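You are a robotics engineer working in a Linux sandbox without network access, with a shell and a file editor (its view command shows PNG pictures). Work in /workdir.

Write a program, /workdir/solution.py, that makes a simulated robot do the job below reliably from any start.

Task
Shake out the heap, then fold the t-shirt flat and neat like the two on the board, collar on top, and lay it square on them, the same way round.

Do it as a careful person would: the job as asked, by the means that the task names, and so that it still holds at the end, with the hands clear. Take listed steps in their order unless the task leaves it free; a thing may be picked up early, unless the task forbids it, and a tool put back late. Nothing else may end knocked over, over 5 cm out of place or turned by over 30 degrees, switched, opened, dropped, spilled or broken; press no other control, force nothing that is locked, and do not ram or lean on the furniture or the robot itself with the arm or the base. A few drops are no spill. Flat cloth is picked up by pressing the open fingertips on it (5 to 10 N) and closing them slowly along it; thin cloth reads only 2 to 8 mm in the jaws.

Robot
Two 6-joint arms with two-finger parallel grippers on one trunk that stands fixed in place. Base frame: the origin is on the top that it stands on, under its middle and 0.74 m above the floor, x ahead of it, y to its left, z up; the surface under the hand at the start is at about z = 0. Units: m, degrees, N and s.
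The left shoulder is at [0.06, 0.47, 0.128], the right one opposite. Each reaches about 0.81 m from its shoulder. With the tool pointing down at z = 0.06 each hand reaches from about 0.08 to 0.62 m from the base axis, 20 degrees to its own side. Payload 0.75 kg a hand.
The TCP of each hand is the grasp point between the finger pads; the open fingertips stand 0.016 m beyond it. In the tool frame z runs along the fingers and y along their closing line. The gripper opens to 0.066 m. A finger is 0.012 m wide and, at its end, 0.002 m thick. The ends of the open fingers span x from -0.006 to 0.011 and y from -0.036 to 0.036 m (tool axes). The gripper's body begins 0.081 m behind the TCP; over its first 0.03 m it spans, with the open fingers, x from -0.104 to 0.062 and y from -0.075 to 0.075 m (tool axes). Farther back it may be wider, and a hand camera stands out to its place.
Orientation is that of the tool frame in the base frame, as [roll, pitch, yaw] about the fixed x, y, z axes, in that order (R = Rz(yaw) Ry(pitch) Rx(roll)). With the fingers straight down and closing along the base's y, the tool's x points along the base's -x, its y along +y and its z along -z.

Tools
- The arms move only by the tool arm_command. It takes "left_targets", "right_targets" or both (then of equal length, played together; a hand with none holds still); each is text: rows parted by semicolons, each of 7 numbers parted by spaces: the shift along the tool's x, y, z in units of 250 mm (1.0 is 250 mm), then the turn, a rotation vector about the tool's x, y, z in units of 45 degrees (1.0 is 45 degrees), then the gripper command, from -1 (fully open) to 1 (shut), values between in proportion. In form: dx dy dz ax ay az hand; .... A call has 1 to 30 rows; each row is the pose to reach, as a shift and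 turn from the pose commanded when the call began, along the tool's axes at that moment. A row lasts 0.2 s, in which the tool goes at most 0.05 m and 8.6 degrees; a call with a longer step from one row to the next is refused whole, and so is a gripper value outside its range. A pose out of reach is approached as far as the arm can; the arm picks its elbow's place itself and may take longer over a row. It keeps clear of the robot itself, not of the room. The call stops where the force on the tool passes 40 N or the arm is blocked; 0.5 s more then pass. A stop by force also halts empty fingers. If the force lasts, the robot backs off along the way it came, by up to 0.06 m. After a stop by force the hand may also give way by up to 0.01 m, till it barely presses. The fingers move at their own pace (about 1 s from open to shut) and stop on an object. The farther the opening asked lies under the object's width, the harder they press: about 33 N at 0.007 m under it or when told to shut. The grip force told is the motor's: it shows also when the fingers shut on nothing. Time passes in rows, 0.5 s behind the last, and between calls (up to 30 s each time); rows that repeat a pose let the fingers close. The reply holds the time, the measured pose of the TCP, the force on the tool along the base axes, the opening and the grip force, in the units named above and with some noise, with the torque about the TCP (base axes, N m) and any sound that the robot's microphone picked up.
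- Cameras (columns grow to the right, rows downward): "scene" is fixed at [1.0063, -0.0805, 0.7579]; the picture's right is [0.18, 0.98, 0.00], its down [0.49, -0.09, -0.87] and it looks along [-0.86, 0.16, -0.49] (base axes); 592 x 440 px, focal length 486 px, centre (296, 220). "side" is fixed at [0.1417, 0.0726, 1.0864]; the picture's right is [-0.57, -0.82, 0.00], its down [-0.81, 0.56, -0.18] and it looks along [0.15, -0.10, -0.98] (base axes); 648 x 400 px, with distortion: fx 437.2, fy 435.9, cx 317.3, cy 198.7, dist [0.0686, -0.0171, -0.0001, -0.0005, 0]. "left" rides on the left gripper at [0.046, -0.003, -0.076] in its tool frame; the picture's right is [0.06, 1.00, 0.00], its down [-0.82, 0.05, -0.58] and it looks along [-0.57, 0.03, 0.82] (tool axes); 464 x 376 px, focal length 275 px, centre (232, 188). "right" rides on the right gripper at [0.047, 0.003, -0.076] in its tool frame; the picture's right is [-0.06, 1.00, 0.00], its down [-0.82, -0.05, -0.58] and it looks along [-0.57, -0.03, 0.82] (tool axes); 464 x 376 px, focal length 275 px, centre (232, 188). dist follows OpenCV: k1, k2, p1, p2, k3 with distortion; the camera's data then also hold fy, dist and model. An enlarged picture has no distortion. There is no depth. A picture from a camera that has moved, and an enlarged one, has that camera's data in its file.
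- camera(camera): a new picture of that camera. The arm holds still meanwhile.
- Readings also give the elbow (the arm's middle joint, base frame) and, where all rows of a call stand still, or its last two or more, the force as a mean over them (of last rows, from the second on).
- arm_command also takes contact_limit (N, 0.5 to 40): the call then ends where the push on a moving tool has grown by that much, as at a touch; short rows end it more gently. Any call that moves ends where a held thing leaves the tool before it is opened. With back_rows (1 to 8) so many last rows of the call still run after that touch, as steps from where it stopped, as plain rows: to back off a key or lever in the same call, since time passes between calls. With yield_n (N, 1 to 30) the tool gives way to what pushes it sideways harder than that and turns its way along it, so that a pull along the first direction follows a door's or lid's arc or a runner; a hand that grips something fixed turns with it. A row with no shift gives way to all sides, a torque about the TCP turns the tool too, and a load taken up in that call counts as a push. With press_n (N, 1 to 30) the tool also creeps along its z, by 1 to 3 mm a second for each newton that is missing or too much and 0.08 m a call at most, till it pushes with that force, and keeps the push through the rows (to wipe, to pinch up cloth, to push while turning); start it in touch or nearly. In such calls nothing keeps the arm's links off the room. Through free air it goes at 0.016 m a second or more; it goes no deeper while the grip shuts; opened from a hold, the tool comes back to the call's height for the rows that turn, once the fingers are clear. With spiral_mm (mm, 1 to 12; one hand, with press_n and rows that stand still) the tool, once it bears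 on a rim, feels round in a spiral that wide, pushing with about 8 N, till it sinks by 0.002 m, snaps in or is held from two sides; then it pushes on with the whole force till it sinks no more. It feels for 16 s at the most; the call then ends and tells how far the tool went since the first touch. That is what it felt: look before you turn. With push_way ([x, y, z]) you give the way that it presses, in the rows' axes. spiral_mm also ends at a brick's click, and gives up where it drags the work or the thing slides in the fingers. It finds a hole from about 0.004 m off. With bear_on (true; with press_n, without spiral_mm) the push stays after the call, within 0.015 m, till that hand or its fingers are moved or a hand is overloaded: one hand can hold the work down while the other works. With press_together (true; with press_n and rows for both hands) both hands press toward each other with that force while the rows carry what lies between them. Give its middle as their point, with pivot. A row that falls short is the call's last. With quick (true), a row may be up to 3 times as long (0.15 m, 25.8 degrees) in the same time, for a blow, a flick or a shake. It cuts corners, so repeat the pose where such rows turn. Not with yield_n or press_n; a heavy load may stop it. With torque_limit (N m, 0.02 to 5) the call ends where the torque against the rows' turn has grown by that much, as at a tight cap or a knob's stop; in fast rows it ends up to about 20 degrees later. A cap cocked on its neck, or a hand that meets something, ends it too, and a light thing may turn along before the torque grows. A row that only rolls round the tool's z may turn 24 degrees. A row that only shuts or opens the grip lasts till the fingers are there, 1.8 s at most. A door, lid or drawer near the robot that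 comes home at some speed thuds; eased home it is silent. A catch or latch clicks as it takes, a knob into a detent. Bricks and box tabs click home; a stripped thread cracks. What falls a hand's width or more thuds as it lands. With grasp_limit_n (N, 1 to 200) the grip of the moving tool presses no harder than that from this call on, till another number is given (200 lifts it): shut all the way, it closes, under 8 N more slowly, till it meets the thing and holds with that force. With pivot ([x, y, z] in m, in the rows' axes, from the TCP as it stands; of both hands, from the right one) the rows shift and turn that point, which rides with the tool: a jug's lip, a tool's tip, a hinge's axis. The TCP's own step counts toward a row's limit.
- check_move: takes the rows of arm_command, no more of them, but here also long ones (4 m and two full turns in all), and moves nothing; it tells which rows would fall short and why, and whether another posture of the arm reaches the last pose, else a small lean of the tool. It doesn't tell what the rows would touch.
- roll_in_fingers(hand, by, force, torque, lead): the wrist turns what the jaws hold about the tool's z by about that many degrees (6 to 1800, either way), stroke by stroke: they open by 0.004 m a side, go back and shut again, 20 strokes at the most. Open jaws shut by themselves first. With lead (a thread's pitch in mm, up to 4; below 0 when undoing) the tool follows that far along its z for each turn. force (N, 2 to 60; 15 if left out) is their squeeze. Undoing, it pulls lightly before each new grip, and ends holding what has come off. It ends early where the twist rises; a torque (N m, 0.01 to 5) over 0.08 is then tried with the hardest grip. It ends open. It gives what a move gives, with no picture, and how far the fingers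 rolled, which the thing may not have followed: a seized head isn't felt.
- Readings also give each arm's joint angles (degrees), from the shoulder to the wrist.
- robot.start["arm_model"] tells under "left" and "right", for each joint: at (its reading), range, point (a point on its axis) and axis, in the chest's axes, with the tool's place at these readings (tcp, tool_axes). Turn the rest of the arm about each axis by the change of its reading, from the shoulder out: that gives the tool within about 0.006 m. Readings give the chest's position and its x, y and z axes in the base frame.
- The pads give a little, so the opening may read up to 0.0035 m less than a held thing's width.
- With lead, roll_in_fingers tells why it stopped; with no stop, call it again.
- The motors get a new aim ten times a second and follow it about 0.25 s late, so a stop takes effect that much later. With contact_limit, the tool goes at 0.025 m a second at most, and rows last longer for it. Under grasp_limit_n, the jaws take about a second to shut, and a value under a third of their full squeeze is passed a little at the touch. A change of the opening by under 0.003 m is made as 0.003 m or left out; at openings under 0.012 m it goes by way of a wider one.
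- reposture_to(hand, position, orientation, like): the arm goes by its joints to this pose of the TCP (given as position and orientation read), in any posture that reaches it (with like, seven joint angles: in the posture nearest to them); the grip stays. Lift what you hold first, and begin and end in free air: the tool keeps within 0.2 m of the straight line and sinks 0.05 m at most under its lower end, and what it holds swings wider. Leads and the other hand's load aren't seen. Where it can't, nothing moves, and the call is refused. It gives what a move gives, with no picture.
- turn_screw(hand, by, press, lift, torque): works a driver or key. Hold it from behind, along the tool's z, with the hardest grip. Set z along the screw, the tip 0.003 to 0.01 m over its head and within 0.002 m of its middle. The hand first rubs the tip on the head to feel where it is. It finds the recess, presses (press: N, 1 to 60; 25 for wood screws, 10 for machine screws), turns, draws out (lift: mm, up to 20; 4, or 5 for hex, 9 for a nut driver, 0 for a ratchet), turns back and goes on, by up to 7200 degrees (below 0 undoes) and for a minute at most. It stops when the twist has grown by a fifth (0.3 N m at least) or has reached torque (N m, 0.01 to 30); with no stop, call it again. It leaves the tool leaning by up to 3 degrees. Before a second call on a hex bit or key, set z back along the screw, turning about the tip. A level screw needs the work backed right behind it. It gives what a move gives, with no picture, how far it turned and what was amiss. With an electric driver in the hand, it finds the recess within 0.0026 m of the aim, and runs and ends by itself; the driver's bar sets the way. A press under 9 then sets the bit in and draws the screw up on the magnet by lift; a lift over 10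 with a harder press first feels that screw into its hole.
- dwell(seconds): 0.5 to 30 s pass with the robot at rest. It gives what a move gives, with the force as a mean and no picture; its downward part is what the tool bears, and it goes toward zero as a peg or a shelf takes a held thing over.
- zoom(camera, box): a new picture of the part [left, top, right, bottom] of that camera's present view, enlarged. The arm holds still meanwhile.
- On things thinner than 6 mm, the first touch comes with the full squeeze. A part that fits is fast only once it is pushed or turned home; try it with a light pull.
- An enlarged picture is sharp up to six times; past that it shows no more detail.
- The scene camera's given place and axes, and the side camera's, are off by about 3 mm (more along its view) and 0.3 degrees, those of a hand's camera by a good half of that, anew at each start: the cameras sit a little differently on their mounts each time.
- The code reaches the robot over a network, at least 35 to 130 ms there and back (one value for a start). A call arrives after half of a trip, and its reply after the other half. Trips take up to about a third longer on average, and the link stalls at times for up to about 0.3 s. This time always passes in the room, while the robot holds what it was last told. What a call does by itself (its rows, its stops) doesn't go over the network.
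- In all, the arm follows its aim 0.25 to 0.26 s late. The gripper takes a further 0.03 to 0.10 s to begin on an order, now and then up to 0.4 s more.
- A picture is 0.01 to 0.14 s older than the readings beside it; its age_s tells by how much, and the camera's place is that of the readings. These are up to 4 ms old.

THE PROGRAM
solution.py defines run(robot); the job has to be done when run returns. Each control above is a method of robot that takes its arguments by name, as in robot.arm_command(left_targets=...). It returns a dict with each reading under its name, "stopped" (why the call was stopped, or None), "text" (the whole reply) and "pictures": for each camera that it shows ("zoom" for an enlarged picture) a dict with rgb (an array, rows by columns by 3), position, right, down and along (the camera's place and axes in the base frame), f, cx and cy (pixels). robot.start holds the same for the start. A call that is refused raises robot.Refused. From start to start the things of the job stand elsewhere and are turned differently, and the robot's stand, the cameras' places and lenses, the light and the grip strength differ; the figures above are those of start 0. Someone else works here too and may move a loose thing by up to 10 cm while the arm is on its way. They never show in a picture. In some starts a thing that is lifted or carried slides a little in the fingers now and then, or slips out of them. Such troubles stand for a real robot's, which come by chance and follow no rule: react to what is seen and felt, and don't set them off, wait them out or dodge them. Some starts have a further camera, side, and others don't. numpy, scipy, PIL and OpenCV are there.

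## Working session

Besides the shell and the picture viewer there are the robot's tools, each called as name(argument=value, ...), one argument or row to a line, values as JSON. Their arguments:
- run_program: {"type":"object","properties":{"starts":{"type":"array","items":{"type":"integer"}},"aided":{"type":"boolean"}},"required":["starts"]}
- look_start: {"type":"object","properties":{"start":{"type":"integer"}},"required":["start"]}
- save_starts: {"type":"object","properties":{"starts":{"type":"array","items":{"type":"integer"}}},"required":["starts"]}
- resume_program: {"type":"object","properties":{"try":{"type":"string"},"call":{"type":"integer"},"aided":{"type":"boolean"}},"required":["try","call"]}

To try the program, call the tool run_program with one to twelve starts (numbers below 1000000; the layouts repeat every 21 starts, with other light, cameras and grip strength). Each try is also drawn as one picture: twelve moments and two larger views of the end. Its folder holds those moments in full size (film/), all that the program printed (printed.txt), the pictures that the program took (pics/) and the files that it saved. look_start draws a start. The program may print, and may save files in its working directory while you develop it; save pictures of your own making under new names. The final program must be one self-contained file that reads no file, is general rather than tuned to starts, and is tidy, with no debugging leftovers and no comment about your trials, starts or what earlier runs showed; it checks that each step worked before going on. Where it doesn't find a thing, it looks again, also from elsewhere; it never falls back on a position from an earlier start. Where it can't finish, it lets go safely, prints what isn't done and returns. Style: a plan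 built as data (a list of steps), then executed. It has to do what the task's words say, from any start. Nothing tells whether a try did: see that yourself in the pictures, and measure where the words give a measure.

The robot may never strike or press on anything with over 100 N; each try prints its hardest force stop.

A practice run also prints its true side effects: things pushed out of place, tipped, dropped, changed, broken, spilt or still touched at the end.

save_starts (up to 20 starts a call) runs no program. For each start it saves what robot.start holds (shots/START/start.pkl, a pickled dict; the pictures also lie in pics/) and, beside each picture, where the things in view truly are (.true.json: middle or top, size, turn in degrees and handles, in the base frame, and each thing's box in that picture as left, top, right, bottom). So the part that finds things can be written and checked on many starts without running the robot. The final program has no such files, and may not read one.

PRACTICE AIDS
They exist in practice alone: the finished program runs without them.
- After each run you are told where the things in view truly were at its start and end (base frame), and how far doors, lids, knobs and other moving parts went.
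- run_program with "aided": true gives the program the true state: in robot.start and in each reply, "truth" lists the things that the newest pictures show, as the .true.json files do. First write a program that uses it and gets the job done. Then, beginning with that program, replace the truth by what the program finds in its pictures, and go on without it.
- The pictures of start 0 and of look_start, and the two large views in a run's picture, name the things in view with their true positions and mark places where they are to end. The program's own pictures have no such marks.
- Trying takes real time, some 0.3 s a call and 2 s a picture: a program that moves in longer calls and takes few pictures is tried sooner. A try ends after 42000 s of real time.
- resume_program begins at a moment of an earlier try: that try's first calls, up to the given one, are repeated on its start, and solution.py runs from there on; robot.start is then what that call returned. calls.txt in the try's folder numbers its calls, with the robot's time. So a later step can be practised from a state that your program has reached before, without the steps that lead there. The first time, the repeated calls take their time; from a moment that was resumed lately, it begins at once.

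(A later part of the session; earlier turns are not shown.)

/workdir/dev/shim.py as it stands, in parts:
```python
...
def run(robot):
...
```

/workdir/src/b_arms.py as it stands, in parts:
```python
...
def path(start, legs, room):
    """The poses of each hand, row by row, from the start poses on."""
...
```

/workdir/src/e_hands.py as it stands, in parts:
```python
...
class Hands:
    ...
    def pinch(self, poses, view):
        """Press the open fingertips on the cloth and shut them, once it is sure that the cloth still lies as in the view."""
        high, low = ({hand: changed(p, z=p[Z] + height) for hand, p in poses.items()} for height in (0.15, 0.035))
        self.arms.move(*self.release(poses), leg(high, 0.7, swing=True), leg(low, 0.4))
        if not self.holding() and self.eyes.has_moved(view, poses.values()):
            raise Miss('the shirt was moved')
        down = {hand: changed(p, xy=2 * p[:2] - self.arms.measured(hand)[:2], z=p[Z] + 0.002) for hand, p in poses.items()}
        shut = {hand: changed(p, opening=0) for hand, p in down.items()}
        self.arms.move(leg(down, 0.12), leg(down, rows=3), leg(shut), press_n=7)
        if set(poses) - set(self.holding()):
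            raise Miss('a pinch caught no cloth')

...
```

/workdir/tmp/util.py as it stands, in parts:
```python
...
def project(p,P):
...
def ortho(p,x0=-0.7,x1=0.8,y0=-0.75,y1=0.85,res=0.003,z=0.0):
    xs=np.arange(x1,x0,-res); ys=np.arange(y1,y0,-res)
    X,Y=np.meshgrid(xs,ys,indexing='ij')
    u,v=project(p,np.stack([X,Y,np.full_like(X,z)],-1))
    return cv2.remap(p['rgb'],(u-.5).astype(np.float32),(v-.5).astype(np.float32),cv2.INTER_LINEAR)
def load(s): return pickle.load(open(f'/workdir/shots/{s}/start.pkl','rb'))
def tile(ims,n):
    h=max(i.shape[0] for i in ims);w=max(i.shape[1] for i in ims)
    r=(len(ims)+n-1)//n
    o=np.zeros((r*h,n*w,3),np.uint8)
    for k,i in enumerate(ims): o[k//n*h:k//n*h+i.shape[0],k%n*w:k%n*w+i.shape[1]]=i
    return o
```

run_program(
  starts=[0,1,2,7,21,22,23,28,3,4,6,8],
  aided=true,
)

```text
start 0: the program ran to its end; ended at 264 s after 141 calls; force stops 0; side effects: shirt loose is still touched; picture: runs/008_start0/film.png
truly, at the start (base frame, m): junior t-shirt middle [-0.008, -0.164, 0.035], its own corners (two of the hem, then the upper outer ends) [[-0.068, -0.217, 0.002], [-0.027, -0.151, 0.001], [0.073, -0.221, 0.001], [-0.102, -0.155, 0.003]], the middle of its top edge [0.094, -0.136, 0.002], 17% lying open; shirt tub middle [0.428, -0.277, 0.045], turned 36.0 degrees
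truly, at the end (base frame, m): junior t-shirt middle [0.147, 0.185, 0.015], its own corners (two of the hem, then the upper outer ends) [[0.318, 0.106, 0.001], [0.226, 0.071, 0.014], [-0.111, 0.24, 0.001], [0.288, 0.147, 0.001]], the middle of its top edge [0.08, 0.196, 0.002], 37% lying open; shirt tub middle [0.428, -0.277, 0.045], turned 36.0 degrees
variant {'PINCH': 0.036, 'INSET': 0.02, 'GATHER': 0.012, 'HEM_END': -1, 'LEAN_FOLD': 35}
t=126 n=67 Could not fold one side in: there is no room for the hands.
t=153 n=84 Could not spread the shirt: a pinch caught no cloth.
t=240 n=128 Could not fold one side in: a move fell short.
TIME UP
t=264 calls=141 wall=141 min

start 1: the program ran to its end; ended at 240 s after 129 calls; force stops 1, the hardest at 49 N; side effects: none; picture: runs/008_start1/film.png
truly, at the start (base frame, m): junior t-shirt middle [0.027, -0.199, 0.035], its own corners (two of the hem, then the upper outer ends) [[-0.033, -0.253, 0.002], [0.008, -0.186, 0.001], [0.109, -0.256, 0.001], [-0.067, -0.19, 0.003]], the middle of its top edge [0.13, -0.172, 0.002], 17% lying open; shirt tub middle [0.446, -0.274, 0.045], turned 38.0 degrees
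truly, at the end (base frame, m): junior t-shirt middle [0.164, 0.054, 0.012], its own corners (two of the hem, then the upper outer ends) [[0.234, 0.299, 0.002], [0.022, 0.233, 0.006], [0.135, -0.08, 0.018], [0.376, -0.036, 0.001]], the middle of its top edge [0.173, 0.061, 0.002], 53% lying open; shirt tub middle [0.446, -0.274, 0.045], turned 38.0 degrees
variant {'PINCH': 0.05, 'INSET': 0.016, 'GATHER': 0.019, 'HEM_END': -1, 'LEAN_FOLD': 35}
t=64 n=35 Could not spread the shirt: a move fell short.
t=168 n=86 Could not fold one side in: a move fell short.
t=238 n=125 Could not fold one side in: a move was stopped: stopped in row 1 (left hand): the force on the tool passed its limit at 49 N (the readings are from after the stop); the commanded pose is now the measured one.
TIME UP
t=240 calls=129 wall=141 min

start 2: the program ran to its end; ended at 244 s after 128 calls; force stops 0; side effects: shirt loose is still touched; picture: runs/008_start2/film.png
truly, at the start (base frame, m): junior t-shirt middle [0.027, -0.199, 0.035], its own corners (two of the hem, then the upper outer ends) [[-0.033, -0.253, 0.002], [0.008, -0.186, 0.001], [0.109, -0.256, 0.001], [-0.067, -0.19, 0.003]], the middle of its top edge [0.13, -0.172, 0.002], 17% lying open; shirt tub middle [0.463, -0.283, 0.045], turned 43.0 degrees
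truly, at the end (base frame, m): junior t-shirt middle [0.165, 0.061, 0.01], its own corners (two of the hem, then the upper outer ends) [[0.277, 0.327, 0.002], [0.44, 0.016, 0.005], [0.199, -0.167, 0.05], [0.016, 0.223, 0.042]], the middle of its top edge [0.153, 0.033, 0.009], 68% lying open; folded junior t-shirt middle [-0.22, 0.158, 0.04], turned -32.0 degrees; folded junior t-shirt middle [-0.224, 0.157, 0.019], turned -34.0 degrees; shirt board middle [-0.22, 0.157, 0.005], turned -33.0 degrees; shirt tub middle [0.463, -0.283, 0.045], turned 43.0 degrees
variant {'PINCH': 0.066, 'INSET': 0.015, 'GATHER': 0.027, 'HEM_END': -1, 'LEAN_FOLD': 35}
t=93 n=46 Could not fold one side in: a move fell short.
t=162 n=87 Could not fold one side in: the shirt does not lie open.
TIME UP
t=244 calls=128 wall=142 min

start 7: the program ran to its end; ended at 172 s after 116 calls; force stops 0; side effects: none; picture: runs/008_start7/film.png
truly, at the start (base frame, m): junior t-shirt middle [-0.041, -0.155, 0.035], its own corners (two of the hem, then the upper outer ends) [[0.019, -0.101, 0.002], [-0.022, -0.167, 0.001], [-0.123, -0.097, 0.001], [0.053, -0.164, 0.003]], the middle of its top edge [-0.144, -0.182, 0.002], 17% lying open; shirt tub middle [0.371, -0.277, 0.045], turned 50.0 degrees
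truly, at the end (base frame, m): junior t-shirt middle [-0.297, 0.223, 0.069], its own corners (two of the hem, then the upper outer ends) [[-0.33, 0.322, 0.075], [-0.187, 0.213, 0.052], [-0.129, 0.236, 0.021], [-0.284, 0.276, 0.075]], the middle of its top edge [-0.222, 0.249, 0.054], 25% lying open; shirt tub middle [0.369, -0.28, 0.045], turned 51.0 degrees
variant {'PINCH': 0.036, 'INSET': 0.02, 'GATHER': 0.012, 'HEM_END': -1, 'LEAN_FOLD': 15}
soft: the sides are not folded in neatly
soft: the shirt is not folded square
Done.
t=172 calls=116 wall=82 min

start 21: the program ran to its end; ended at 253 s after 149 calls; force stops 1, the hardest at 40 N; side effects: shirt loose is still touched; picture: runs/008_start21/film.png
truly, at the start (base frame, m): junior t-shirt middle [-0.008, -0.164, 0.035], its own corners (two of the hem, then the upper outer ends) [[-0.068, -0.217, 0.002], [-0.027, -0.151, 0.001], [0.073, -0.221, 0.001], [-0.102, -0.155, 0.003]], the middle of its top edge [0.094, -0.136, 0.002], 17% lying open; shirt tub middle [0.428, -0.277, 0.045], turned 36.0 degrees
truly, at the end (base frame, m): junior t-shirt middle [0.11, -0.132, 0.022], its own corners (two of the hem, then the upper outer ends) [[0.244, -0.036, 0.003], [0.155, -0.025, 0.002], [0.267, -0.123, 0.009], [0.059, -0.279, 0.003]], the middle of its top edge [0.044, -0.283, 0.026], 35% lying open; shirt tub middle [0.428, -0.277, 0.045], turned 36.0 degrees
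variant {'PINCH': 0.05, 'INSET': 0.016, 'GATHER': 0.019, 'HEM_END': -1, 'LEAN_FOLD': 15}
t=96 n=46 Could not fold one side in: the shirt does not lie open.
t=99 n=52 Could not shake out the heap: the shirt was moved.
t=213 n=122 Could not fold the other side in: a move was stopped: stopped in row 6 (left hand): the force on the tool passed its limit at 40 N (the readings are from after the stop); the commanded pose is now the measured one.
TIME UP
t=253 calls=149 wall=143 min

start 22: the program ran to its end; ended at 260 s after 140 calls; force stops 0; side effects: shirt loose is still touched; picture: runs/008_start22/film.png
truly, at the start (base frame, m): junior t-shirt middle [0.027, -0.199, 0.035], its own corners (two of the hem, then the upper outer ends) [[-0.033, -0.253, 0.002], [0.008, -0.186, 0.001], [0.109, -0.256, 0.001], [-0.067, -0.19, 0.003]], the middle of its top edge [0.13, -0.172, 0.002], 17% lying open; shirt tub middle [0.446, -0.274, 0.045], turned 38.0 degrees
truly, at the end (base frame, m): junior t-shirt middle [0.286, 0.103, 0.297], its own corners (two of the hem, then the upper outer ends) [[0.28, 0.108, 0.559], [0.274, 0.124, 0.389], [0.275, 0.119, 0.112], [0.283, 0.044, 0.208]], the middle of its top edge [0.312, 0.088, 0.131], 10% lying open; shirt tub middle [0.446, -0.274, 0.045], turned 38.0 degrees
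variant {'PINCH': 0.066, 'INSET': 0.015, 'GATHER': 0.027, 'HEM_END': -1, 'LEAN_FOLD': 15}
t=81 n=43 Could not fold one side in: a move fell short.
t=150 n=82 Could not fold one side in: the shirt does not lie open.
t=252 n=135 Could not fold one side in: there is no room for the hands.
TIME UP
t=260 calls=140 wall=142 min

start 23: the program ran to its end; ended at 280 s after 152 calls; force stops 0; side effects: shirt loose is still touched; picture: runs/008_start23/film.png
truly, at the start (base frame, m): junior t-shirt middle [0.027, -0.199, 0.035], its own corners (two of the hem, then the upper outer ends) [[-0.033, -0.253, 0.002], [0.008, -0.186, 0.001], [0.109, -0.256, 0.001], [-0.067, -0.19, 0.003]], the middle of its top edge [0.13, -0.172, 0.002], 17% lying open; shirt tub middle [0.463, -0.283, 0.045], turned 43.0 degrees
truly, at the end (base frame, m): junior t-shirt middle [0.186, 0.068, 0.007], its own corners (two of the hem, then the upper outer ends) [[0.326, 0.316, 0.014], [0.473, 0.03, 0.002], [0.138, -0.039, 0.001], [0.01, 0.229, 0.001]], the middle of its top edge [0.051, -0.044, 0.003], 75% lying open; shirt tub middle [0.463, -0.283, 0.045], turned 43.0 degrees; shirt board middle [-0.22, 0.157, 0.005], turned -33.0 degrees; folded junior t-shirt middle [-0.22, 0.158, 0.04], turned -32.0 degrees; folded junior t-shirt middle [-0.224, 0.157, 0.019], turned -34.0 degrees
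variant {'PINCH': 0.036, 'INSET': 0.02, 'GATHER': 0.012, 'HEM_END': 1, 'LEAN_FOLD': 35}
t=127 n=66 Could not fold one side in: a move fell short.
t=137 n=74 Could not shake out the heap: a move fell short.
TIME UP
t=280 calls=152 wall=145 min

start 28: the program ran to its end; ended at 253 s after 154 calls; force stops 0; side effects: shirt loose is still touched; picture: runs/008_start28/film.png
truly, at the start (base frame, m): junior t-shirt middle [-0.041, -0.155, 0.035], its own corners (two of the hem, then the upper outer ends) [[0.019, -0.101, 0.002], [-0.022, -0.167, 0.001], [-0.123, -0.097, 0.001], [0.053, -0.164, 0.003]], the middle of its top edge [-0.144, -0.182, 0.002], 17% lying open; shirt tub middle [0.371, -0.277, 0.045], turned 50.0 degrees
truly, at the end (base frame, m): junior t-shirt middle [0.205, 0.029, 0.009], its own corners (two of the hem, then the upper outer ends) [[0.091, 0.211, 0.014], [0.147, 0.288, 0.016], [0.316, 0.011, 0.018], [0.271, -0.125, 0.019]], the middle of its top edge [0.311, -0.091, 0.002], 48% lying open; shirt tub middle [0.371, -0.279, 0.045], turned 51.0 degrees
variant {'PINCH': 0.05, 'INSET': 0.016, 'GATHER': 0.019, 'HEM_END': 1, 'LEAN_FOLD': 35}
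t=86 n=51 Could not fold one side in: the shirt does not lie open.
TIME UP
t=253 calls=154 wall=141 min

start 3: the program ran to its end; ended at 268 s after 137 calls; force stops 0; side effects: shirt loose is still touched; picture: runs/008_start3/film.png
truly, at the start (base frame, m): junior t-shirt middle [0.027, -0.199, 0.035], its own corners (two of the hem, then the upper outer ends) [[-0.033, -0.253, 0.002], [0.008, -0.186, 0.001], [0.109, -0.256, 0.001], [-0.067, -0.19, 0.003]], the middle of its top edge [0.13, -0.172, 0.002], 17% lying open; shirt tub middle [0.436, -0.32, 0.045], turned 59.0 degrees
truly, at the end (base frame, m): junior t-shirt middle [0.235, 0.15, 0.011], its own corners (two of the hem, then the upper outer ends) [[0.13, -0.026, 0.041], [0.052, 0.163, 0.013], [0.35, 0.277, 0.033], [0.396, 0.079, 0.001]], the middle of its top edge [0.352, 0.137, 0.002], 59% lying open; folded junior t-shirt middle [-0.217, 0.152, 0.04], turned -52.0 degrees; folded junior t-shirt middle [-0.221, 0.153, 0.019], turned -53.0 degrees; shirt board middle [-0.217, 0.152, 0.005], turned -52.0 degrees; shirt tub middle [0.436, -0.32, 0.045], turned 59.0 degrees
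variant {'PINCH': 0.066, 'INSET': 0.015, 'GATHER': 0.027, 'HEM_END': 1, 'LEAN_FOLD': 35}
t=104 n=53 Could not fold one side in: there is no room for the hands.
t=193 n=101 Could not fold one side in: there is no room for the hands.
TIME UP
t=268 calls=137 wall=143 min

start 4: the program ran to its end; ended at 196 s after 125 calls; force stops 0; side effects: none; picture: runs/008_start4/film.png
truly, at the start (base frame, m): junior t-shirt middle [-0.041, -0.155, 0.035], its own corners (two of the hem, then the upper outer ends) [[0.019, -0.101, 0.002], [-0.022, -0.167, 0.001], [-0.123, -0.097, 0.001], [0.053, -0.164, 0.003]], the middle of its top edge [-0.144, -0.182, 0.002], 17% lying open; shirt tub middle [0.355, -0.306, 0.045], turned 42.0 degrees
truly, at the end (base frame, m): junior t-shirt middle [-0.315, 0.165, 0.066], its own corners (two of the hem, then the upper outer ends) [[-0.234, 0.288, 0.002], [-0.22, 0.205, 0.021], [-0.296, 0.076, 0.051], [-0.305, 0.309, 0.028]], the middle of its top edge [-0.305, 0.146, 0.088], 23% lying open; shirt tub middle [0.355, -0.306, 0.045], turned 42.0 degrees
variant {'PINCH': 0.036, 'INSET': 0.02, 'GATHER': 0.012, 'HEM_END': 1, 'LEAN_FOLD': 15}
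t=13 n=9 Could not shake out the heap: a pinch caught no cloth.
t=19 n=16 Could not shake out the heap: the shirt was moved.
soft: the sides are not folded in neatly
soft: the shirt is not folded square
Done.
t=196 calls=125 wall=94 min

start 6: the program ran to its end; ended at 262 s after 144 calls; force stops 0; side effects: none; picture: runs/008_start6/film.png
truly, at the start (base frame, m): junior t-shirt middle [-0.006, -0.19, 0.035], its own corners (two of the hem, then the upper outer ends) [[0.054, -0.136, 0.002], [0.013, -0.203, 0.001], [-0.087, -0.133, 0.001], [0.088, -0.199, 0.003]], the middle of its top edge [-0.108, -0.217, 0.002], 17% lying open; shirt tub middle [0.391, -0.333, 0.045], turned 49.0 degrees
truly, at the end (base frame, m): junior t-shirt middle [0.187, 0.128, 0.009], its own corners (two of the hem, then the upper outer ends) [[-0.006, 0.233, 0.002], [0.029, 0.214, 0.012], [0.403, 0.287, -0.023], [0.127, -0.101, 0.011]], the middle of its top edge [0.359, 0.026, 0.004], 67% lying open; shirt tub middle [0.391, -0.333, 0.045], turned 49.0 degrees
variant {'PINCH': 0.05, 'INSET': 0.016, 'GATHER': 0.019, 'HEM_END': 1, 'LEAN_FOLD': 15}
t=114 n=58 Could not fold one side in: a move fell short.
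t=192 n=104 Could not fold one side in: the shirt does not lie open.
TIME UP
t=262 calls=144 wall=140 min

start 8: the program ran to its end; ended at 240 s after 122 calls; force stops 0; side effects: shirt loose is still touched; picture: runs/008_start8/film.png
truly, at the start (base frame, m): junior t-shirt middle [0.027, -0.199, 0.035], its own corners (two of the hem, then the upper outer ends) [[-0.033, -0.253, 0.002], [0.008, -0.186, 0.001], [0.109, -0.256, 0.001], [-0.067, -0.19, 0.003]], the middle of its top edge [0.13, -0.172, 0.002], 17% lying open; shirt tub middle [0.458, -0.271, 0.045], turned 57.0 degrees
truly, at the end (base frame, m): junior t-shirt middle [0.259, -0.019, 0.35], its own corners (two of the hem, then the upper outer ends) [[0.275, 0.027, 0.122], [0.323, -0.052, 0.299], [0.259, -0.013, 0.59], [0.26, 0.005, 0.122]], the middle of its top edge [0.271, -0.084, 0.34], 8% lying open
variant {'PINCH': 0.066, 'INSET': 0.015, 'GATHER': 0.027, 'HEM_END': 1, 'LEAN_FOLD': 15}
t=139 n=68 Could not fold one side in: the shirt does not lie open.
t=203 n=103 Could not fold one side in: a move fell short.
TIME UP
t=239 calls=122 wall=143 min
```

```bash
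cd /workdir; cat tmp/show.py; cat tmp/util.py | head -60; grep -v '^     ' runs/008_start7/log.txt | cut -c1-190 | grep -v 'camera'
```

```text
import sys,glob,os,re
from util import *
def sheet(run,pat,scale=.5,n=6,out='o.png',sel=None):
    ims=[]
    fs=[f for f in sorted(glob.glob(f'/workdir/runs/{run}/pics/*.png')) if re.search(pat,os.path.basename(f)) and not os.path.basename(f).startswith('000')]
    if sel: fs=[fs[i] for i in sel if i<len(fs)]
    for f in fs:
        a=cv2.resize(cv2.imread(f),None,fx=scale,fy=scale,interpolation=cv2.INTER_AREA); cv2.putText(a,run[-2:]+':'+os.path.basename(f)[:-4],(3,14),0,.45,(0,255,255),1); ims.append(a)
    return ims
if __name__=='__main__':
    pat,scale,n=sys.argv[1],float(sys.argv[2]),int(sys.argv[3]); ims=[]
    for r in sys.argv[4:]:
        ims+=sheet(r,pat,scale)
        while len(ims)%n: ims.append(np.zeros((1,1,3),np.uint8))
    cv2.imwrite('/workdir/tmp/o.png',tile(ims,n))
import pickle,numpy as np,cv2,json
def project(p,P):
    P=np.asarray(P,float)-np.asarray(p['position'])
    z=P@np.asarray(p['along']); x=P@np.asarray(p['right'])/z; y=P@np.asarray(p['down'])/z
    if p.get('dist') is not None:
        k1,k2,p1,p2,k3=p['dist']; r=x*x+y*y; s=1+k1*r+k2*r*r+k3*r**3
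        bad=r>1.5
        x,y=x*s+2*p1*x*y+p2*(r+2*x*x), y*s+p1*(r+2*y*y)+2*p2*x*y
        z=np.where(bad,-1,z)
    u=p['f']*x+p['cx']; v=p.get('fy',p['f'])*y+p['cy']
    return np.where(z>0,u,-1e4),np.where(z>0,v,-1e4)
def ortho(p,x0=-0.7,x1=0.8,y0=-0.75,y1=0.85,res=0.003,z=0.0):
    xs=np.arange(x1,x0,-res); ys=np.arange(y1,y0,-res)
    X,Y=np.meshgrid(xs,ys,indexing='ij')
    u,v=project(p,np.stack([X,Y,np.full_like(X,z)],-1))
    return cv2.remap(p['rgb'],(u-.5).astype(np.float32),(v-.5).astype(np.float32),cv2.INTER_LINEAR)
def load(s): return pickle.load(open(f'/workdir/shots/{s}/start.pkl','rb'))
def tile(ims,n):
    h=max(i.shape[0] for i in ims);w=max(i.shape[1] for i in ims)
    r=(len(ims)+n-1)//n
    o=np.zeros((r*h,n*w,3),np.uint8)
    for k,i in enumerate(ims): o[k//n*h:k//n*h+i.shape[0],k%n*w:k%n*w+i.shape[1]]=i
    return o
variant {'PINCH': 0.036, 'INSET': 0.02, 'GATHER': 0.012, 'HEM_END': -1, 'LEAN_FOLD': 15}
START {'name': 'junior t-shirt', 'centre': [-0.041, -0.155, 0.035], 'corners': [[-0.009, -0.242, 0.01], [0.083, -0.126, 0.004], [-0.092, -0.064, 0.006], [-0.157, -0.178, 0.01]], 'top_z': 0.1
START {'name': 'shirt tub', 'centre': [0.371, -0.277, 0.045], 'size': [0.31, 0.235, 0.09], 'yaw': 50.0, 'tilt': 0, 'foot_top_z': [0.0, 0.09]}
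== look the table over t=0 n=0
[1 t=0.8 w=2 cpu=0.01] arm_command _run_code/survey/park left_targets=1 right_targets=1 quick=True
  BERTH [0.165, 0.065] -60
== shake out the heap t=1 n=3
[6 t=5.6 w=26 cpu=0.08] arm_command shake_out/pick_up/pinch right_targets=7 quick=True
[9 t=12.4 w=476 cpu=0.08] arm_command shake_out/pick_up/pinch right_targets=6 press_n=7
[10 t=16.1 w=603 cpu=0.04] arm_command shake_out/trail/hoist right_targets=12 quick=True
[12 t=18.6 w=699 cpu=0.01] arm_command shake_out/trail/carry right_targets=10 quick=True
[15 t=20.8 w=806 cpu=0.10] arm_command shake_out/regrip/pinch left_targets=7 quick=True
[16 t=23.4 w=909 cpu=0.00] arm_command shake_out/regrip/pinch left_targets=6 press_n=7
[17 t=25.9 w=991 cpu=0.01] arm_command shake_out/trail/park right_targets=8 quick=True
[18 t=29.7 w=1089 cpu=0.04] arm_command shake_out/trail/hoist left_targets=13 quick=True
[20 t=32.9 w=1166 cpu=0.02] arm_command shake_out/trail/carry left_targets=13 quick=True
== spread the shirt t=33 n=22
[23 t=35.3 w=1223 cpu=0.19] arm_command spread/regrip/pinch right_targets=7 quick=True
[24 t=38.0 w=1326 cpu=0.00] arm_command spread/regrip/pinch right_targets=6 press_n=7
[25 t=42.6 w=1456 cpu=0.10] arm_command draw_out/lay/hoist left_targets=13 right_targets=13 quick=True
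[27 t=46.7 w=1565 cpu=0.09] arm_command draw_out/lay/carry left_targets=17 right_targets=17 quick=True
  SHIRT n=29 o=[0.116, -0.046] a=254.0 up=True sure=0.05 shown=0.52 lack=0.11 cov=0.85 stray=0.00 open=False smax=0.194
[30 t=54.9 w=1771 cpu=0.29] arm_command spread/regrip/pinch right_targets=12 quick=True
[31 t=61.4 w=1946 cpu=0.00] arm_command spread/regrip/pinch right_targets=6 press_n=7
[32 t=65.4 w=2045 cpu=0.10] arm_command draw_out/lay/hoist left_targets=13 right_targets=13 quick=True
[34 t=69.3 w=2136 cpu=0.08] arm_command draw_out/lay/carry left_targets=16 right_targets=16 quick=True
  SHIRT n=36 o=[0.204, 0.119] a=109.0 up=True sure=0.27 shown=0.95 lack=0.04 cov=0.95 stray=0.00 open=True smax=0.241
== fold one side in t=69 n=36
[37 t=72.7 w=2200 cpu=0.21] arm_command fold_first_side/look/park left_targets=10 right_targets=10 quick=True
  SHIRT n=39 o=[0.201, 0.119] a=106.0 up=True sure=1.00 shown=1.03 lack=0.04 cov=0.96 stray=0.00 open=True smax=0.241
[40 t=75.2 w=2210 cpu=0.18] arm_command _run_code/fold_first_side/pinch left_targets=8 right_targets=8 quick=True
[43 t=77.9 w=2328 cpu=0.08] arm_command _run_code/fold_first_side/pinch left_targets=6 right_targets=6 press_n=7
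[44 t=82.6 w=2531 cpu=0.16] arm_command draw_out/lay/hoist left_targets=15 right_targets=15 quick=True
[46 t=86.5 w=2653 cpu=0.08] arm_command draw_out/lay/carry left_targets=16 right_targets=16 quick=True
  SHIRT n=48 o=[0.129, 0.11] a=34.0 up=False sure=1.00 shown=0.81 lack=0.08 cov=0.91 stray=0.00 open=True smax=0.193
[49 t=89.9 w=2738 cpu=0.12] arm_command fold_first_side/look/park left_targets=11 right_targets=11 quick=True
  SHIRT n=51 o=[0.123, 0.116] a=32.0 up=False sure=1.00 shown=0.80 lack=0.08 cov=0.92 stray=0.00 open=True smax=0.196
[52 t=92.7 w=2793 cpu=0.19] arm_command _run_code/fold_first_side/pinch left_targets=9 right_targets=9 quick=True
[55 t=95.4 w=2889 cpu=0.07] arm_command _run_code/fold_first_side/pinch left_targets=6 right_targets=6 press_n=7
[56 t=99.1 w=3022 cpu=0.07] arm_command fold_first_side/lay/hoist left_targets=13 right_targets=13 quick=True
[58 t=103.1 w=3142 cpu=0.07] arm_command fold_first_side/lay/carry left_targets=17 right_targets=17 quick=True
  SHIRT n=60 o=[0.153, 0.068] a=-45.0 up=False sure=1.00 shown=0.72 lack=0.05 cov=0.95 stray=0.00 open=True smax=0.195
[61 t=105.3 w=3225 cpu=0.15] arm_command _run_code/fold_first_side/carry left_targets=7 right_targets=7
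[63 t=108.6 w=3367 cpu=0.01] arm_command fold_first_side/look/park left_targets=10 right_targets=10 quick=True
  SHIRT n=65 o=[0.156, 0.077] a=-45.0 up=False sure=1.00 shown=0.75 lack=0.07 cov=0.93 stray=0.00 open=True smax=0.121
== fold the other side in t=109 n=65
  SHIRT n=67 o=[0.156, 0.077] a=-45.0 up=False sure=1.00 shown=0.75 lack=0.07 cov=0.93 stray=0.00 open=True smax=0.121
[68 t=111.7 w=3384 cpu=0.24] arm_command _run_code/fold_second_side/pinch left_targets=9 right_targets=9 quick=True
[71 t=114.6 w=3472 cpu=0.07] arm_command _run_code/fold_second_side/pinch left_targets=6 right_targets=6 press_n=7
[72 t=117.4 w=3595 cpu=0.08] arm_command _run_code/fold_second_side/carry left_targets=11 right_targets=11
[74 t=121.1 w=3735 cpu=0.01] arm_command fold_second_side/look/park left_targets=8 right_targets=8 quick=True
  BOX n=76 o=[0.148, 0.073] a=-56.5 size=[0.182, 0.397] jut=[0.028, 0.016]
  SOFT the sides are not folded in neatly
== fold the shirt across t=121 n=76
  BOX n=78 o=[0.148, 0.073] a=-56.7 size=[0.182, 0.397] jut=[0.029, 0.016]
[79 t=124.3 w=3755 cpu=0.23] arm_command _run_code/fold_across/pinch left_targets=10 right_targets=10 quick=True
[82 t=131.1 w=4003 cpu=0.08] arm_command _run_code/fold_across/pinch left_targets=6 right_targets=6 press_n=7
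[83 t=134.2 w=4173 cpu=0.08] arm_command _run_code/fold_across/carry left_targets=12 right_targets=12
[85 t=138.0 w=4399 cpu=0.01] arm_command fold_across/look/park left_targets=10 right_targets=10 quick=True
  BOX n=87 o=[0.195, -0.02] a=-46.1 size=[0.203, 0.233] jut=[0.018, 0.022]
  SOFT the shirt is not folded square
== find the pile t=138 n=87
[88 t=140.7 w=4408 cpu=0.07] arm_command _run_code/find_pile/glimpse left_targets=10 quick=True
[90 t=142.2 w=4412 cpu=0.06] arm_command _run_code/find_pile/glimpse left_targets=4 quick=True
[92 t=143.6 w=4417 cpu=0.05] arm_command _run_code/find_pile/glimpse left_targets=4 quick=True
[94 t=145.1 w=4422 cpu=0.05] arm_command _run_code/find_pile/glimpse left_targets=4 quick=True
[96 t=146.5 w=4426 cpu=0.07] arm_command _run_code/find_pile/glimpse left_targets=4 quick=True
[98 t=147.9 w=4431 cpu=0.05] arm_command _run_code/find_pile/glimpse left_targets=4 quick=True
[100 t=149.3 w=4436 cpu=0.05] arm_command _run_code/find_pile/glimpse left_targets=4 quick=True
[102 t=150.8 w=4440 cpu=0.05] arm_command _run_code/find_pile/glimpse left_targets=4 quick=True
  PILE [-0.33, 0.201] 37.8
[104 t=153.5 w=4449 cpu=0.09] arm_command _run_code/find_pile/park left_targets=10 right_targets=10 quick=True
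== lay the shirt on the pile t=154 n=104
  BOX n=106 o=[0.195, -0.02] a=-45.7 size=[0.204, 0.233] jut=[0.017, 0.022]
[107 t=155.9 w=4457 cpu=0.06] arm_command _run_code/stack/pinch left_targets=8 quick=True
[110 t=158.6 w=4530 cpu=0.07] arm_command _run_code/stack/pinch left_targets=6 press_n=7
[111 t=165.2 w=4704 cpu=0.04] arm_command _run_code/stack/carry left_targets=30
[112 t=167.9 w=4814 cpu=0.00] arm_command _run_code/stack/carry left_targets=11
[114 t=171.5 w=4923 cpu=0.06] arm_command _run_code/stack/park left_targets=11 right_targets=11 quick=True
```

```bash
cd /workdir; ls runs/008_start7/pics | grep png | tr '\n' ' '; cat runs/008_start7/pics/000_side.json | head -30; cat > tmp/rv.py <<'E'
"""rv.py RUN [lo hi] [PX=..] : top views of every side picture and scene snaps, labelled by call number"""
import sys,glob,os,re,json
from util import *
def pic(f):
    d=json.load(open(f[:-4]+'.json')); d['rgb']=cv2.imread(f)[...,::-1].copy(); return d
def calls(run):
    """[(n, camera, where, t, file)]"""
    out=[]
    for l in open(f'/workdir/runs/{run}/log.txt'):
        m=re.match(r'\[(\d+) t=([\d.]+) .*?\] camera (\S*) camera=(\w+)',l)
        if m: out.append((int(m[1]),m[4],m[3],float(m[2])))
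    fs=sorted(f for f in glob.glob(f'/workdir/runs/{run}/pics/*.png') if not os.path.basename(f).startswith('000'))
    fs.sort(key=lambda f:int(os.path.basename(f).split('_')[0]))
    assert len(fs)==len(out),(len(fs),len(out))
    return [(*o,f) for o,f in zip(out,fs)]
def top(f,c=(.15,.08),w=.7,px=220,z=.005):
    return ortho(pic(f),c[0]-w/2,c[0]+w/2,c[1]-w/2,c[1]+w/2,w/px,z)[:px,:px]
def side_view(f,px):
    p=pic(f); u,v=project(p,np.array([[.2,.08,.27]])); d=np.linalg.norm(np.array(p['position'])-[.2,.08,.27]); h=p['f']*.45/d
    M=np.array([[px/2/h,0,px/2-u[0]*px/2/h],[0,px/2/h,px/2-v[0]*px/2/h]]); return cv2.warpAffine(p['rgb'],M,(px,px),flags=cv2.INTER_AREA)
def sheet(run,lo=0,hi=999,px=200,moved=False,snaps=True,c=(.15,.08),w=.7):
    ims=[]; C=calls(run); last=None
    for i,(n,cam,where,t,f) in enumerate(C):
        if not lo<=n<=hi: continue
        if cam=='side' and (moved or 'has_moved' not in where):
            if last and n-last==2: last=n; continue
            last=n; a=top(f,c,w,px); b=top(C[i+1][4],c,w,px) if i+1<len(C) and C[i+1][1]=='scene' else a
            a=np.where(a.sum(2,keepdims=True)>0,a,b)
        elif cam=='scene' and 'snap' in where and snaps: a=side_view(f,px)
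        else: continue
        a=a.copy(); cv2.putText(a,f"{run.split('start')[1]}:{n} {where.split('/')[0][-9:]} {t:.0f}",(2,11),0,.38,(255,255,0),1); ims.append(a)
    return ims
if __name__=='__main__':
    kw={}; runs=[]; ncol=8
    for a in sys.argv[1:]:
        if '=' in a: k,v=a.split('='); kw[k]=eval(v)
        else: runs.append(a)
    ncol=kw.pop('n',8); ims=[]
    for r in runs:
        r,*rg=r.split(':'); r=r.replace('/','_start'); k=dict(kw)
        if rg: k['lo'],k['hi']=map(int,rg)
        ims+=sheet(r,**k)
        while len(ims)%ncol: ims.append(np.zeros((1,1,3),np.uint8))
    cv2.imwrite('/workdir/tmp/o.png',tile(ims,ncol)[...,::-1]); print(len(ims))
E
cd tmp; python rv.py 008/7 px=250 n=6
```

```text
000_left.png 000_right.png 000_scene.png 000_side.png 002_side.png 003_scene.png 004_side.png 005_scene.png 007_side.png 008_scene.png 012_scene.png 014_side.png 015_scene.png 021_scene.png 023_side.png 024_scene.png 029_scene.png 031_side.png 032_scene.png 038_scene.png 040_side.png 041_scene.png 043_side.png 044_scene.png 046_side.png 047_scene.png 051_scene.png 053_side.png 054_scene.png 056_side.png 057_scene.png 059_side.png 060_scene.png 064_scene.png 066_side.png 067_scene.png 069_scene.png 071_side.png 072_scene.png 073_side.png 074_scene.png 076_side.png 077_scene.png 080_scene.png 082_side.png 083_scene.png 084_side.png 085_scene.png 087_side.png 088_scene.png 092_scene.png 094_side.png 095_scene.png 097_left.png 099_left.png 101_left.png 103_left.png 106_left.png 108_left.png 110_left.png 112_left.png 114_side.png 115_scene.png 117_side.png 118_scene.png 123_scene.png 125_scene.png 126_side.png {"position": [0.0943, -0.0811, 1.1126], "right": [0.1007, -0.9949, 0.0], "down": [-0.9713, -0.0983, -0.2167], "along": [0.2156, 0.0218, -0.9762], "f": 349.4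, "cx": 317.3, "cy": 198.7, "fy": 348.4, "dist": [0.0686, -0.0171, -0.0001, -0.0005, 0], "model": "radial", "age_s": 0.053}24
```

View /workdir/tmp/o.png

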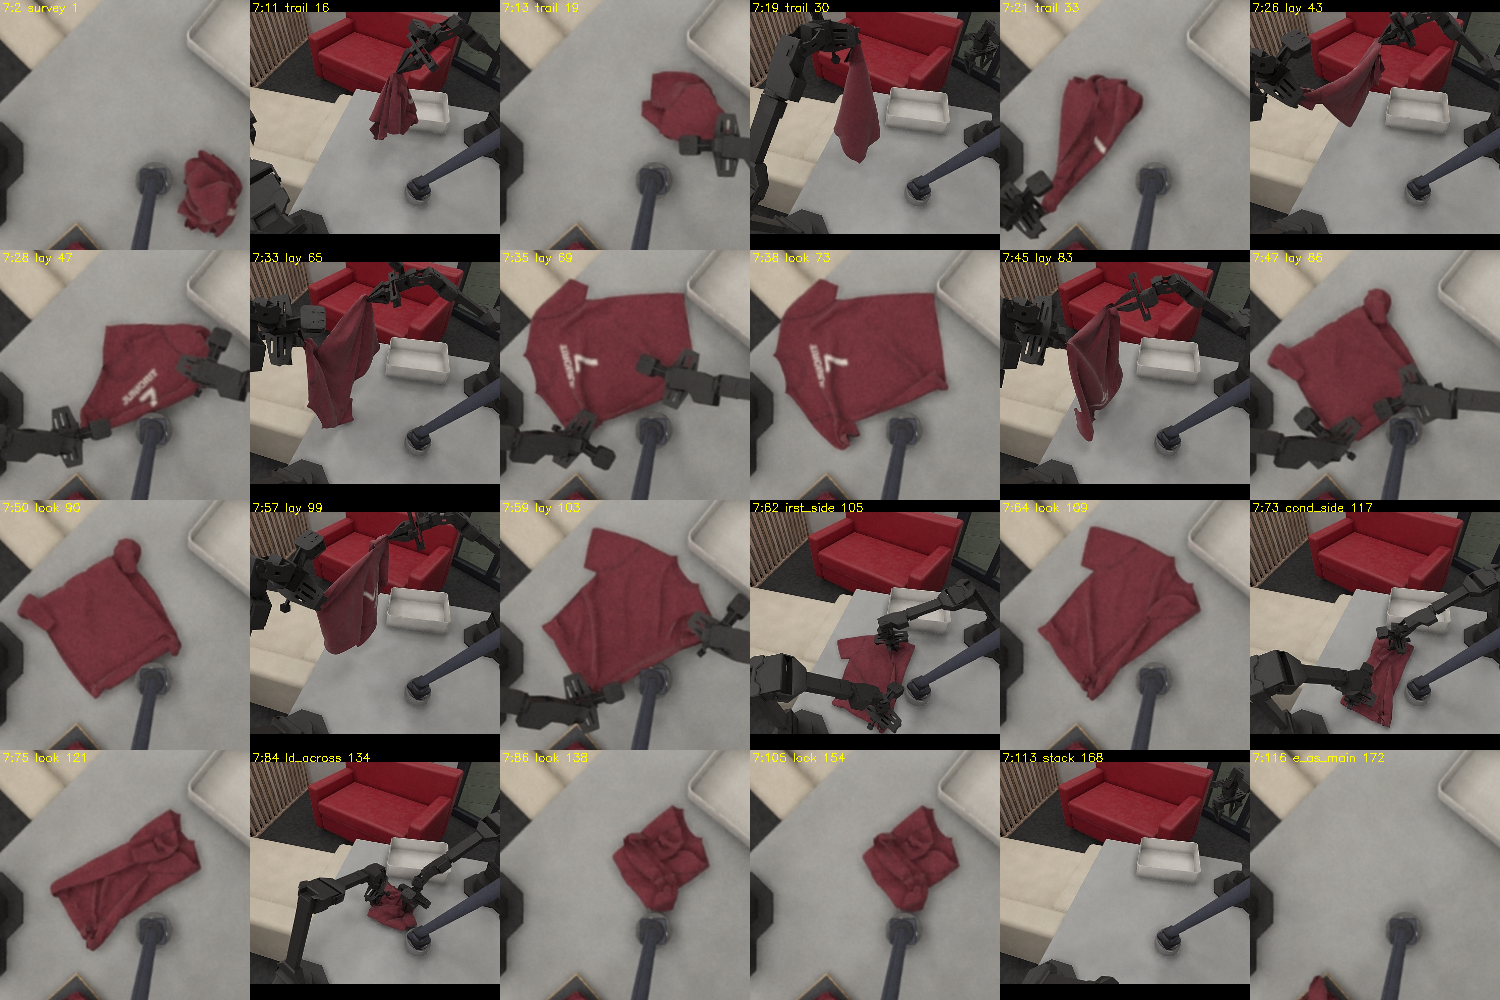

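```bash
cd /workdir/tmp; python rv.py 008/4 008/28 px=190 n=10
```

```text
70
```

View /workdir/tmp/o.png

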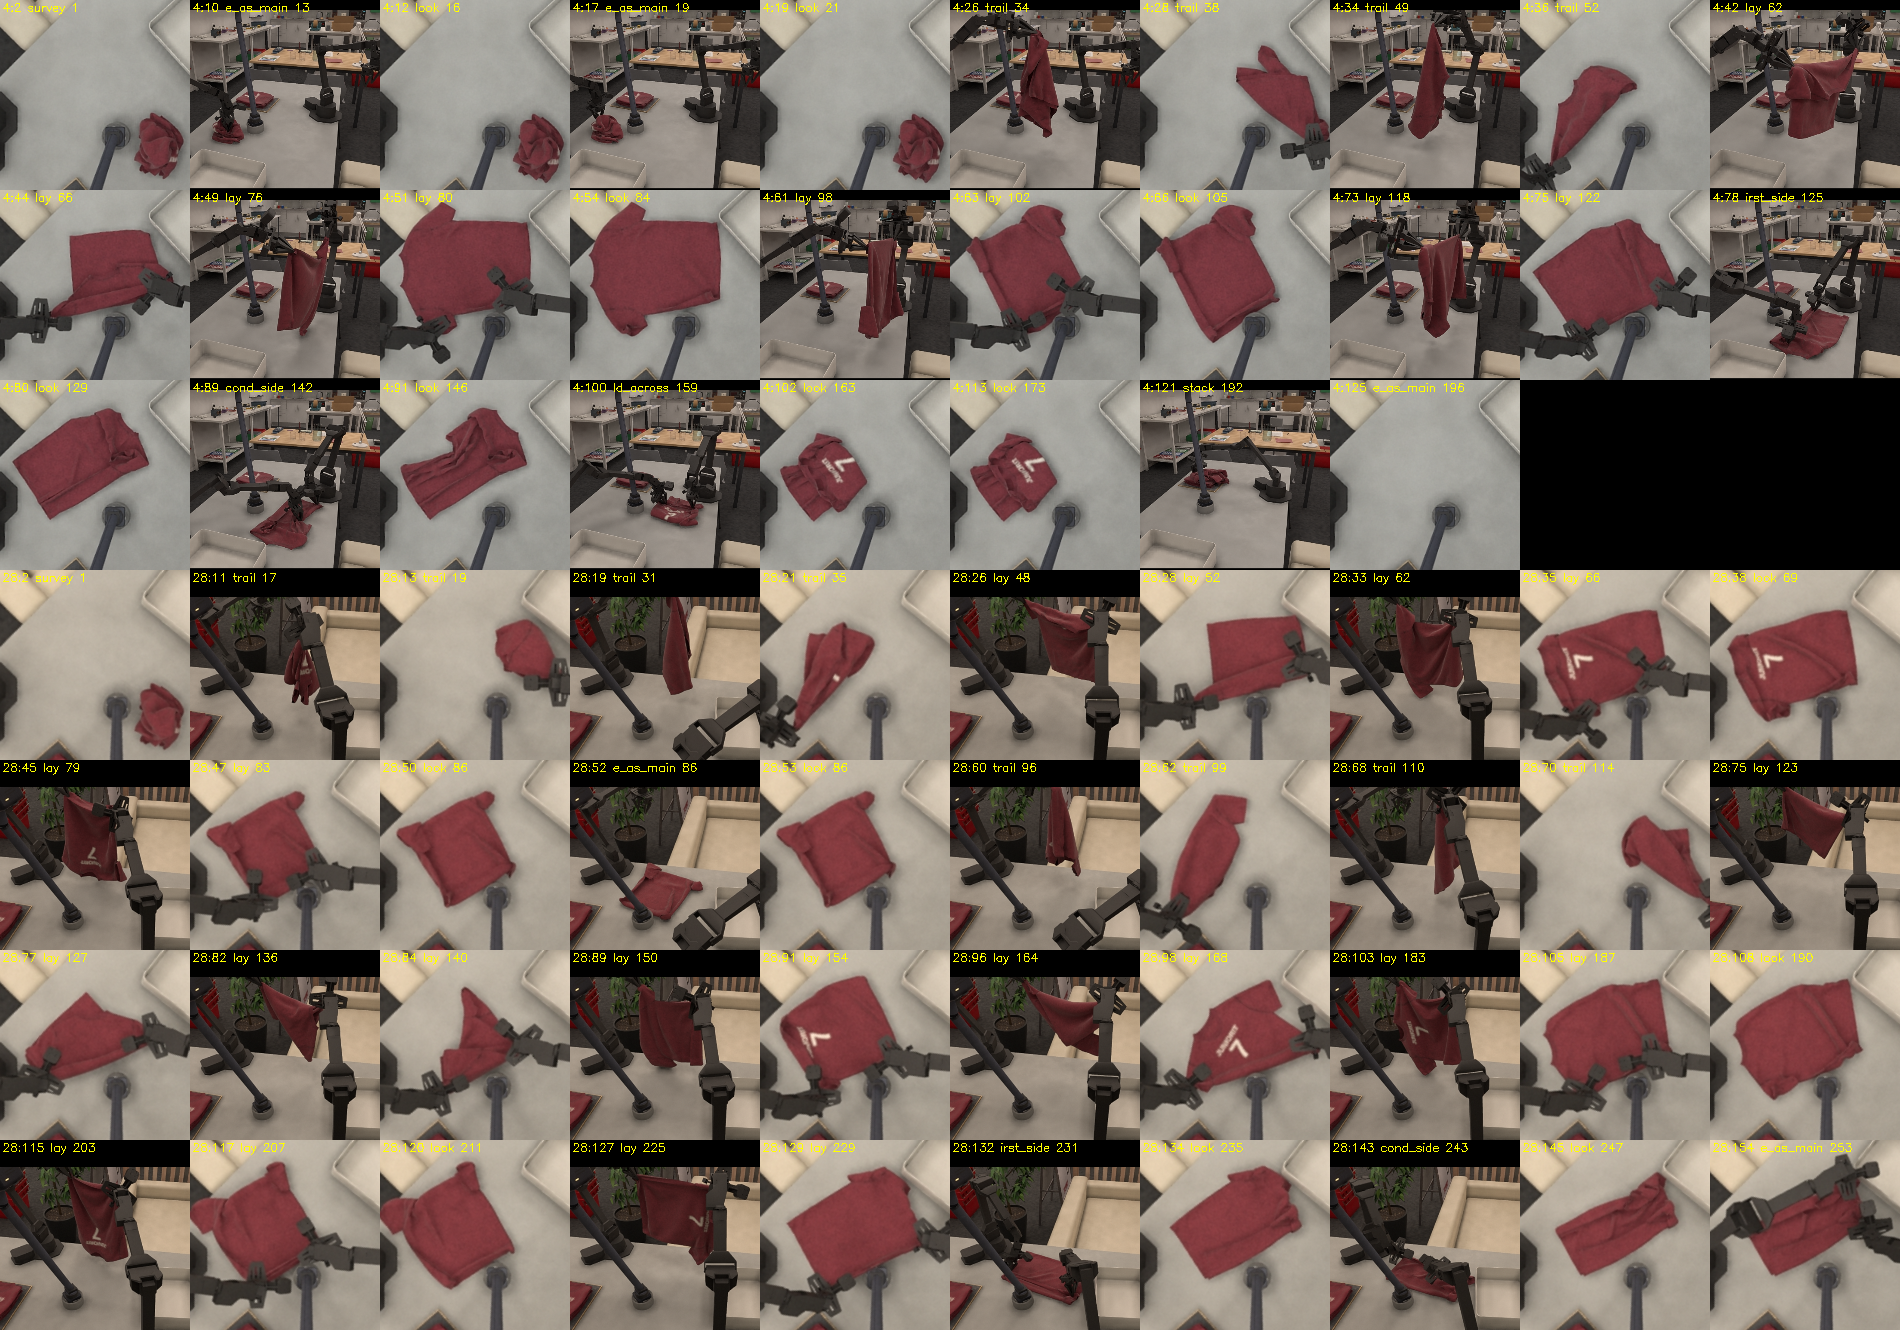

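```bash
cd /workdir/tmp; python rv.py 008/0 008/1 008/2 008/21 px=160 n=12 snaps=False
```

```text
96
```

View /workdir/tmp/o.png

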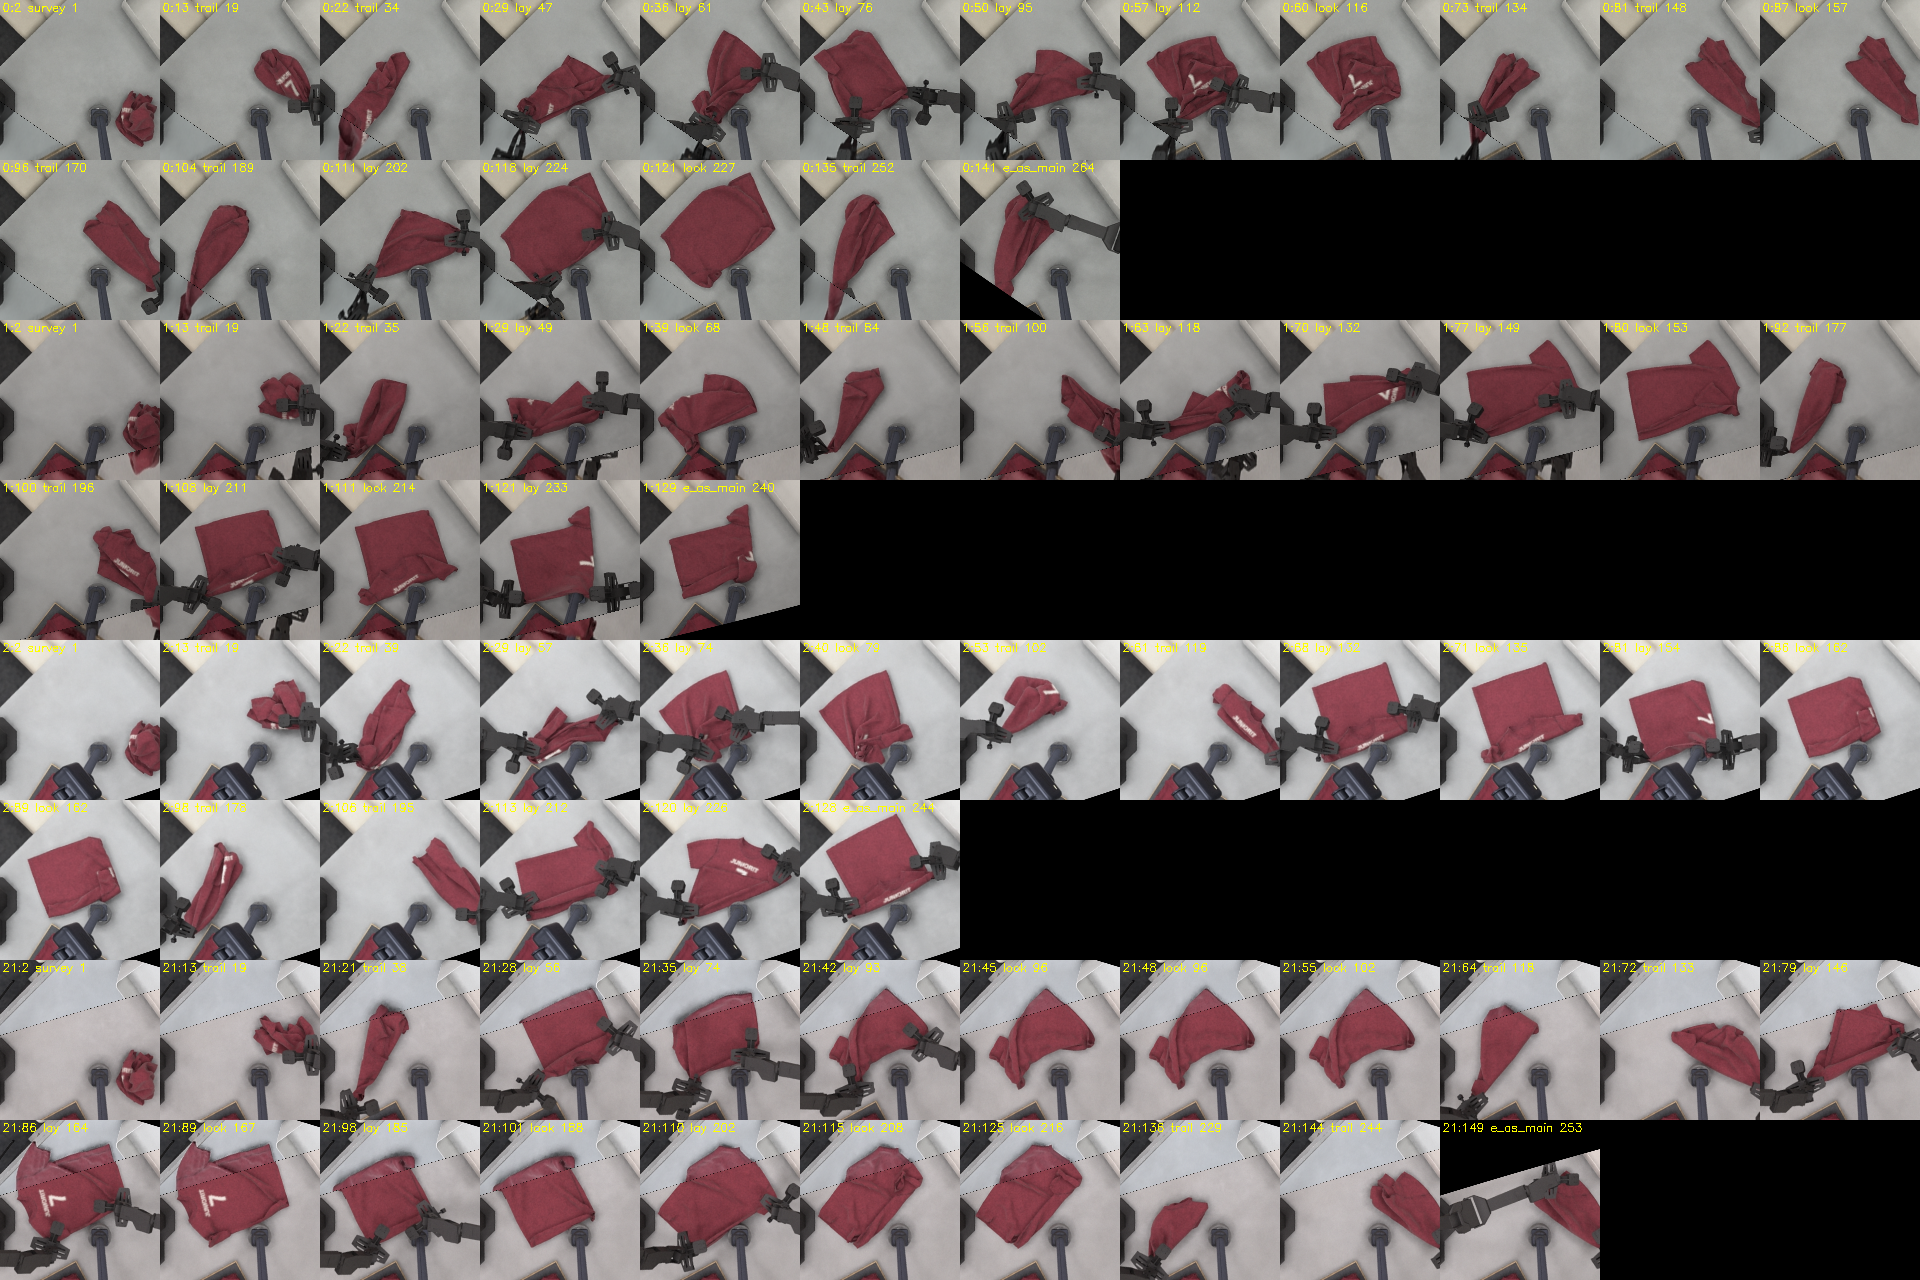

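```bash
cd /workdir/tmp; python rv.py 008/22 008/23 008/3 008/6 008/8 px=150 n=12 snaps=False
```

```text
120
```

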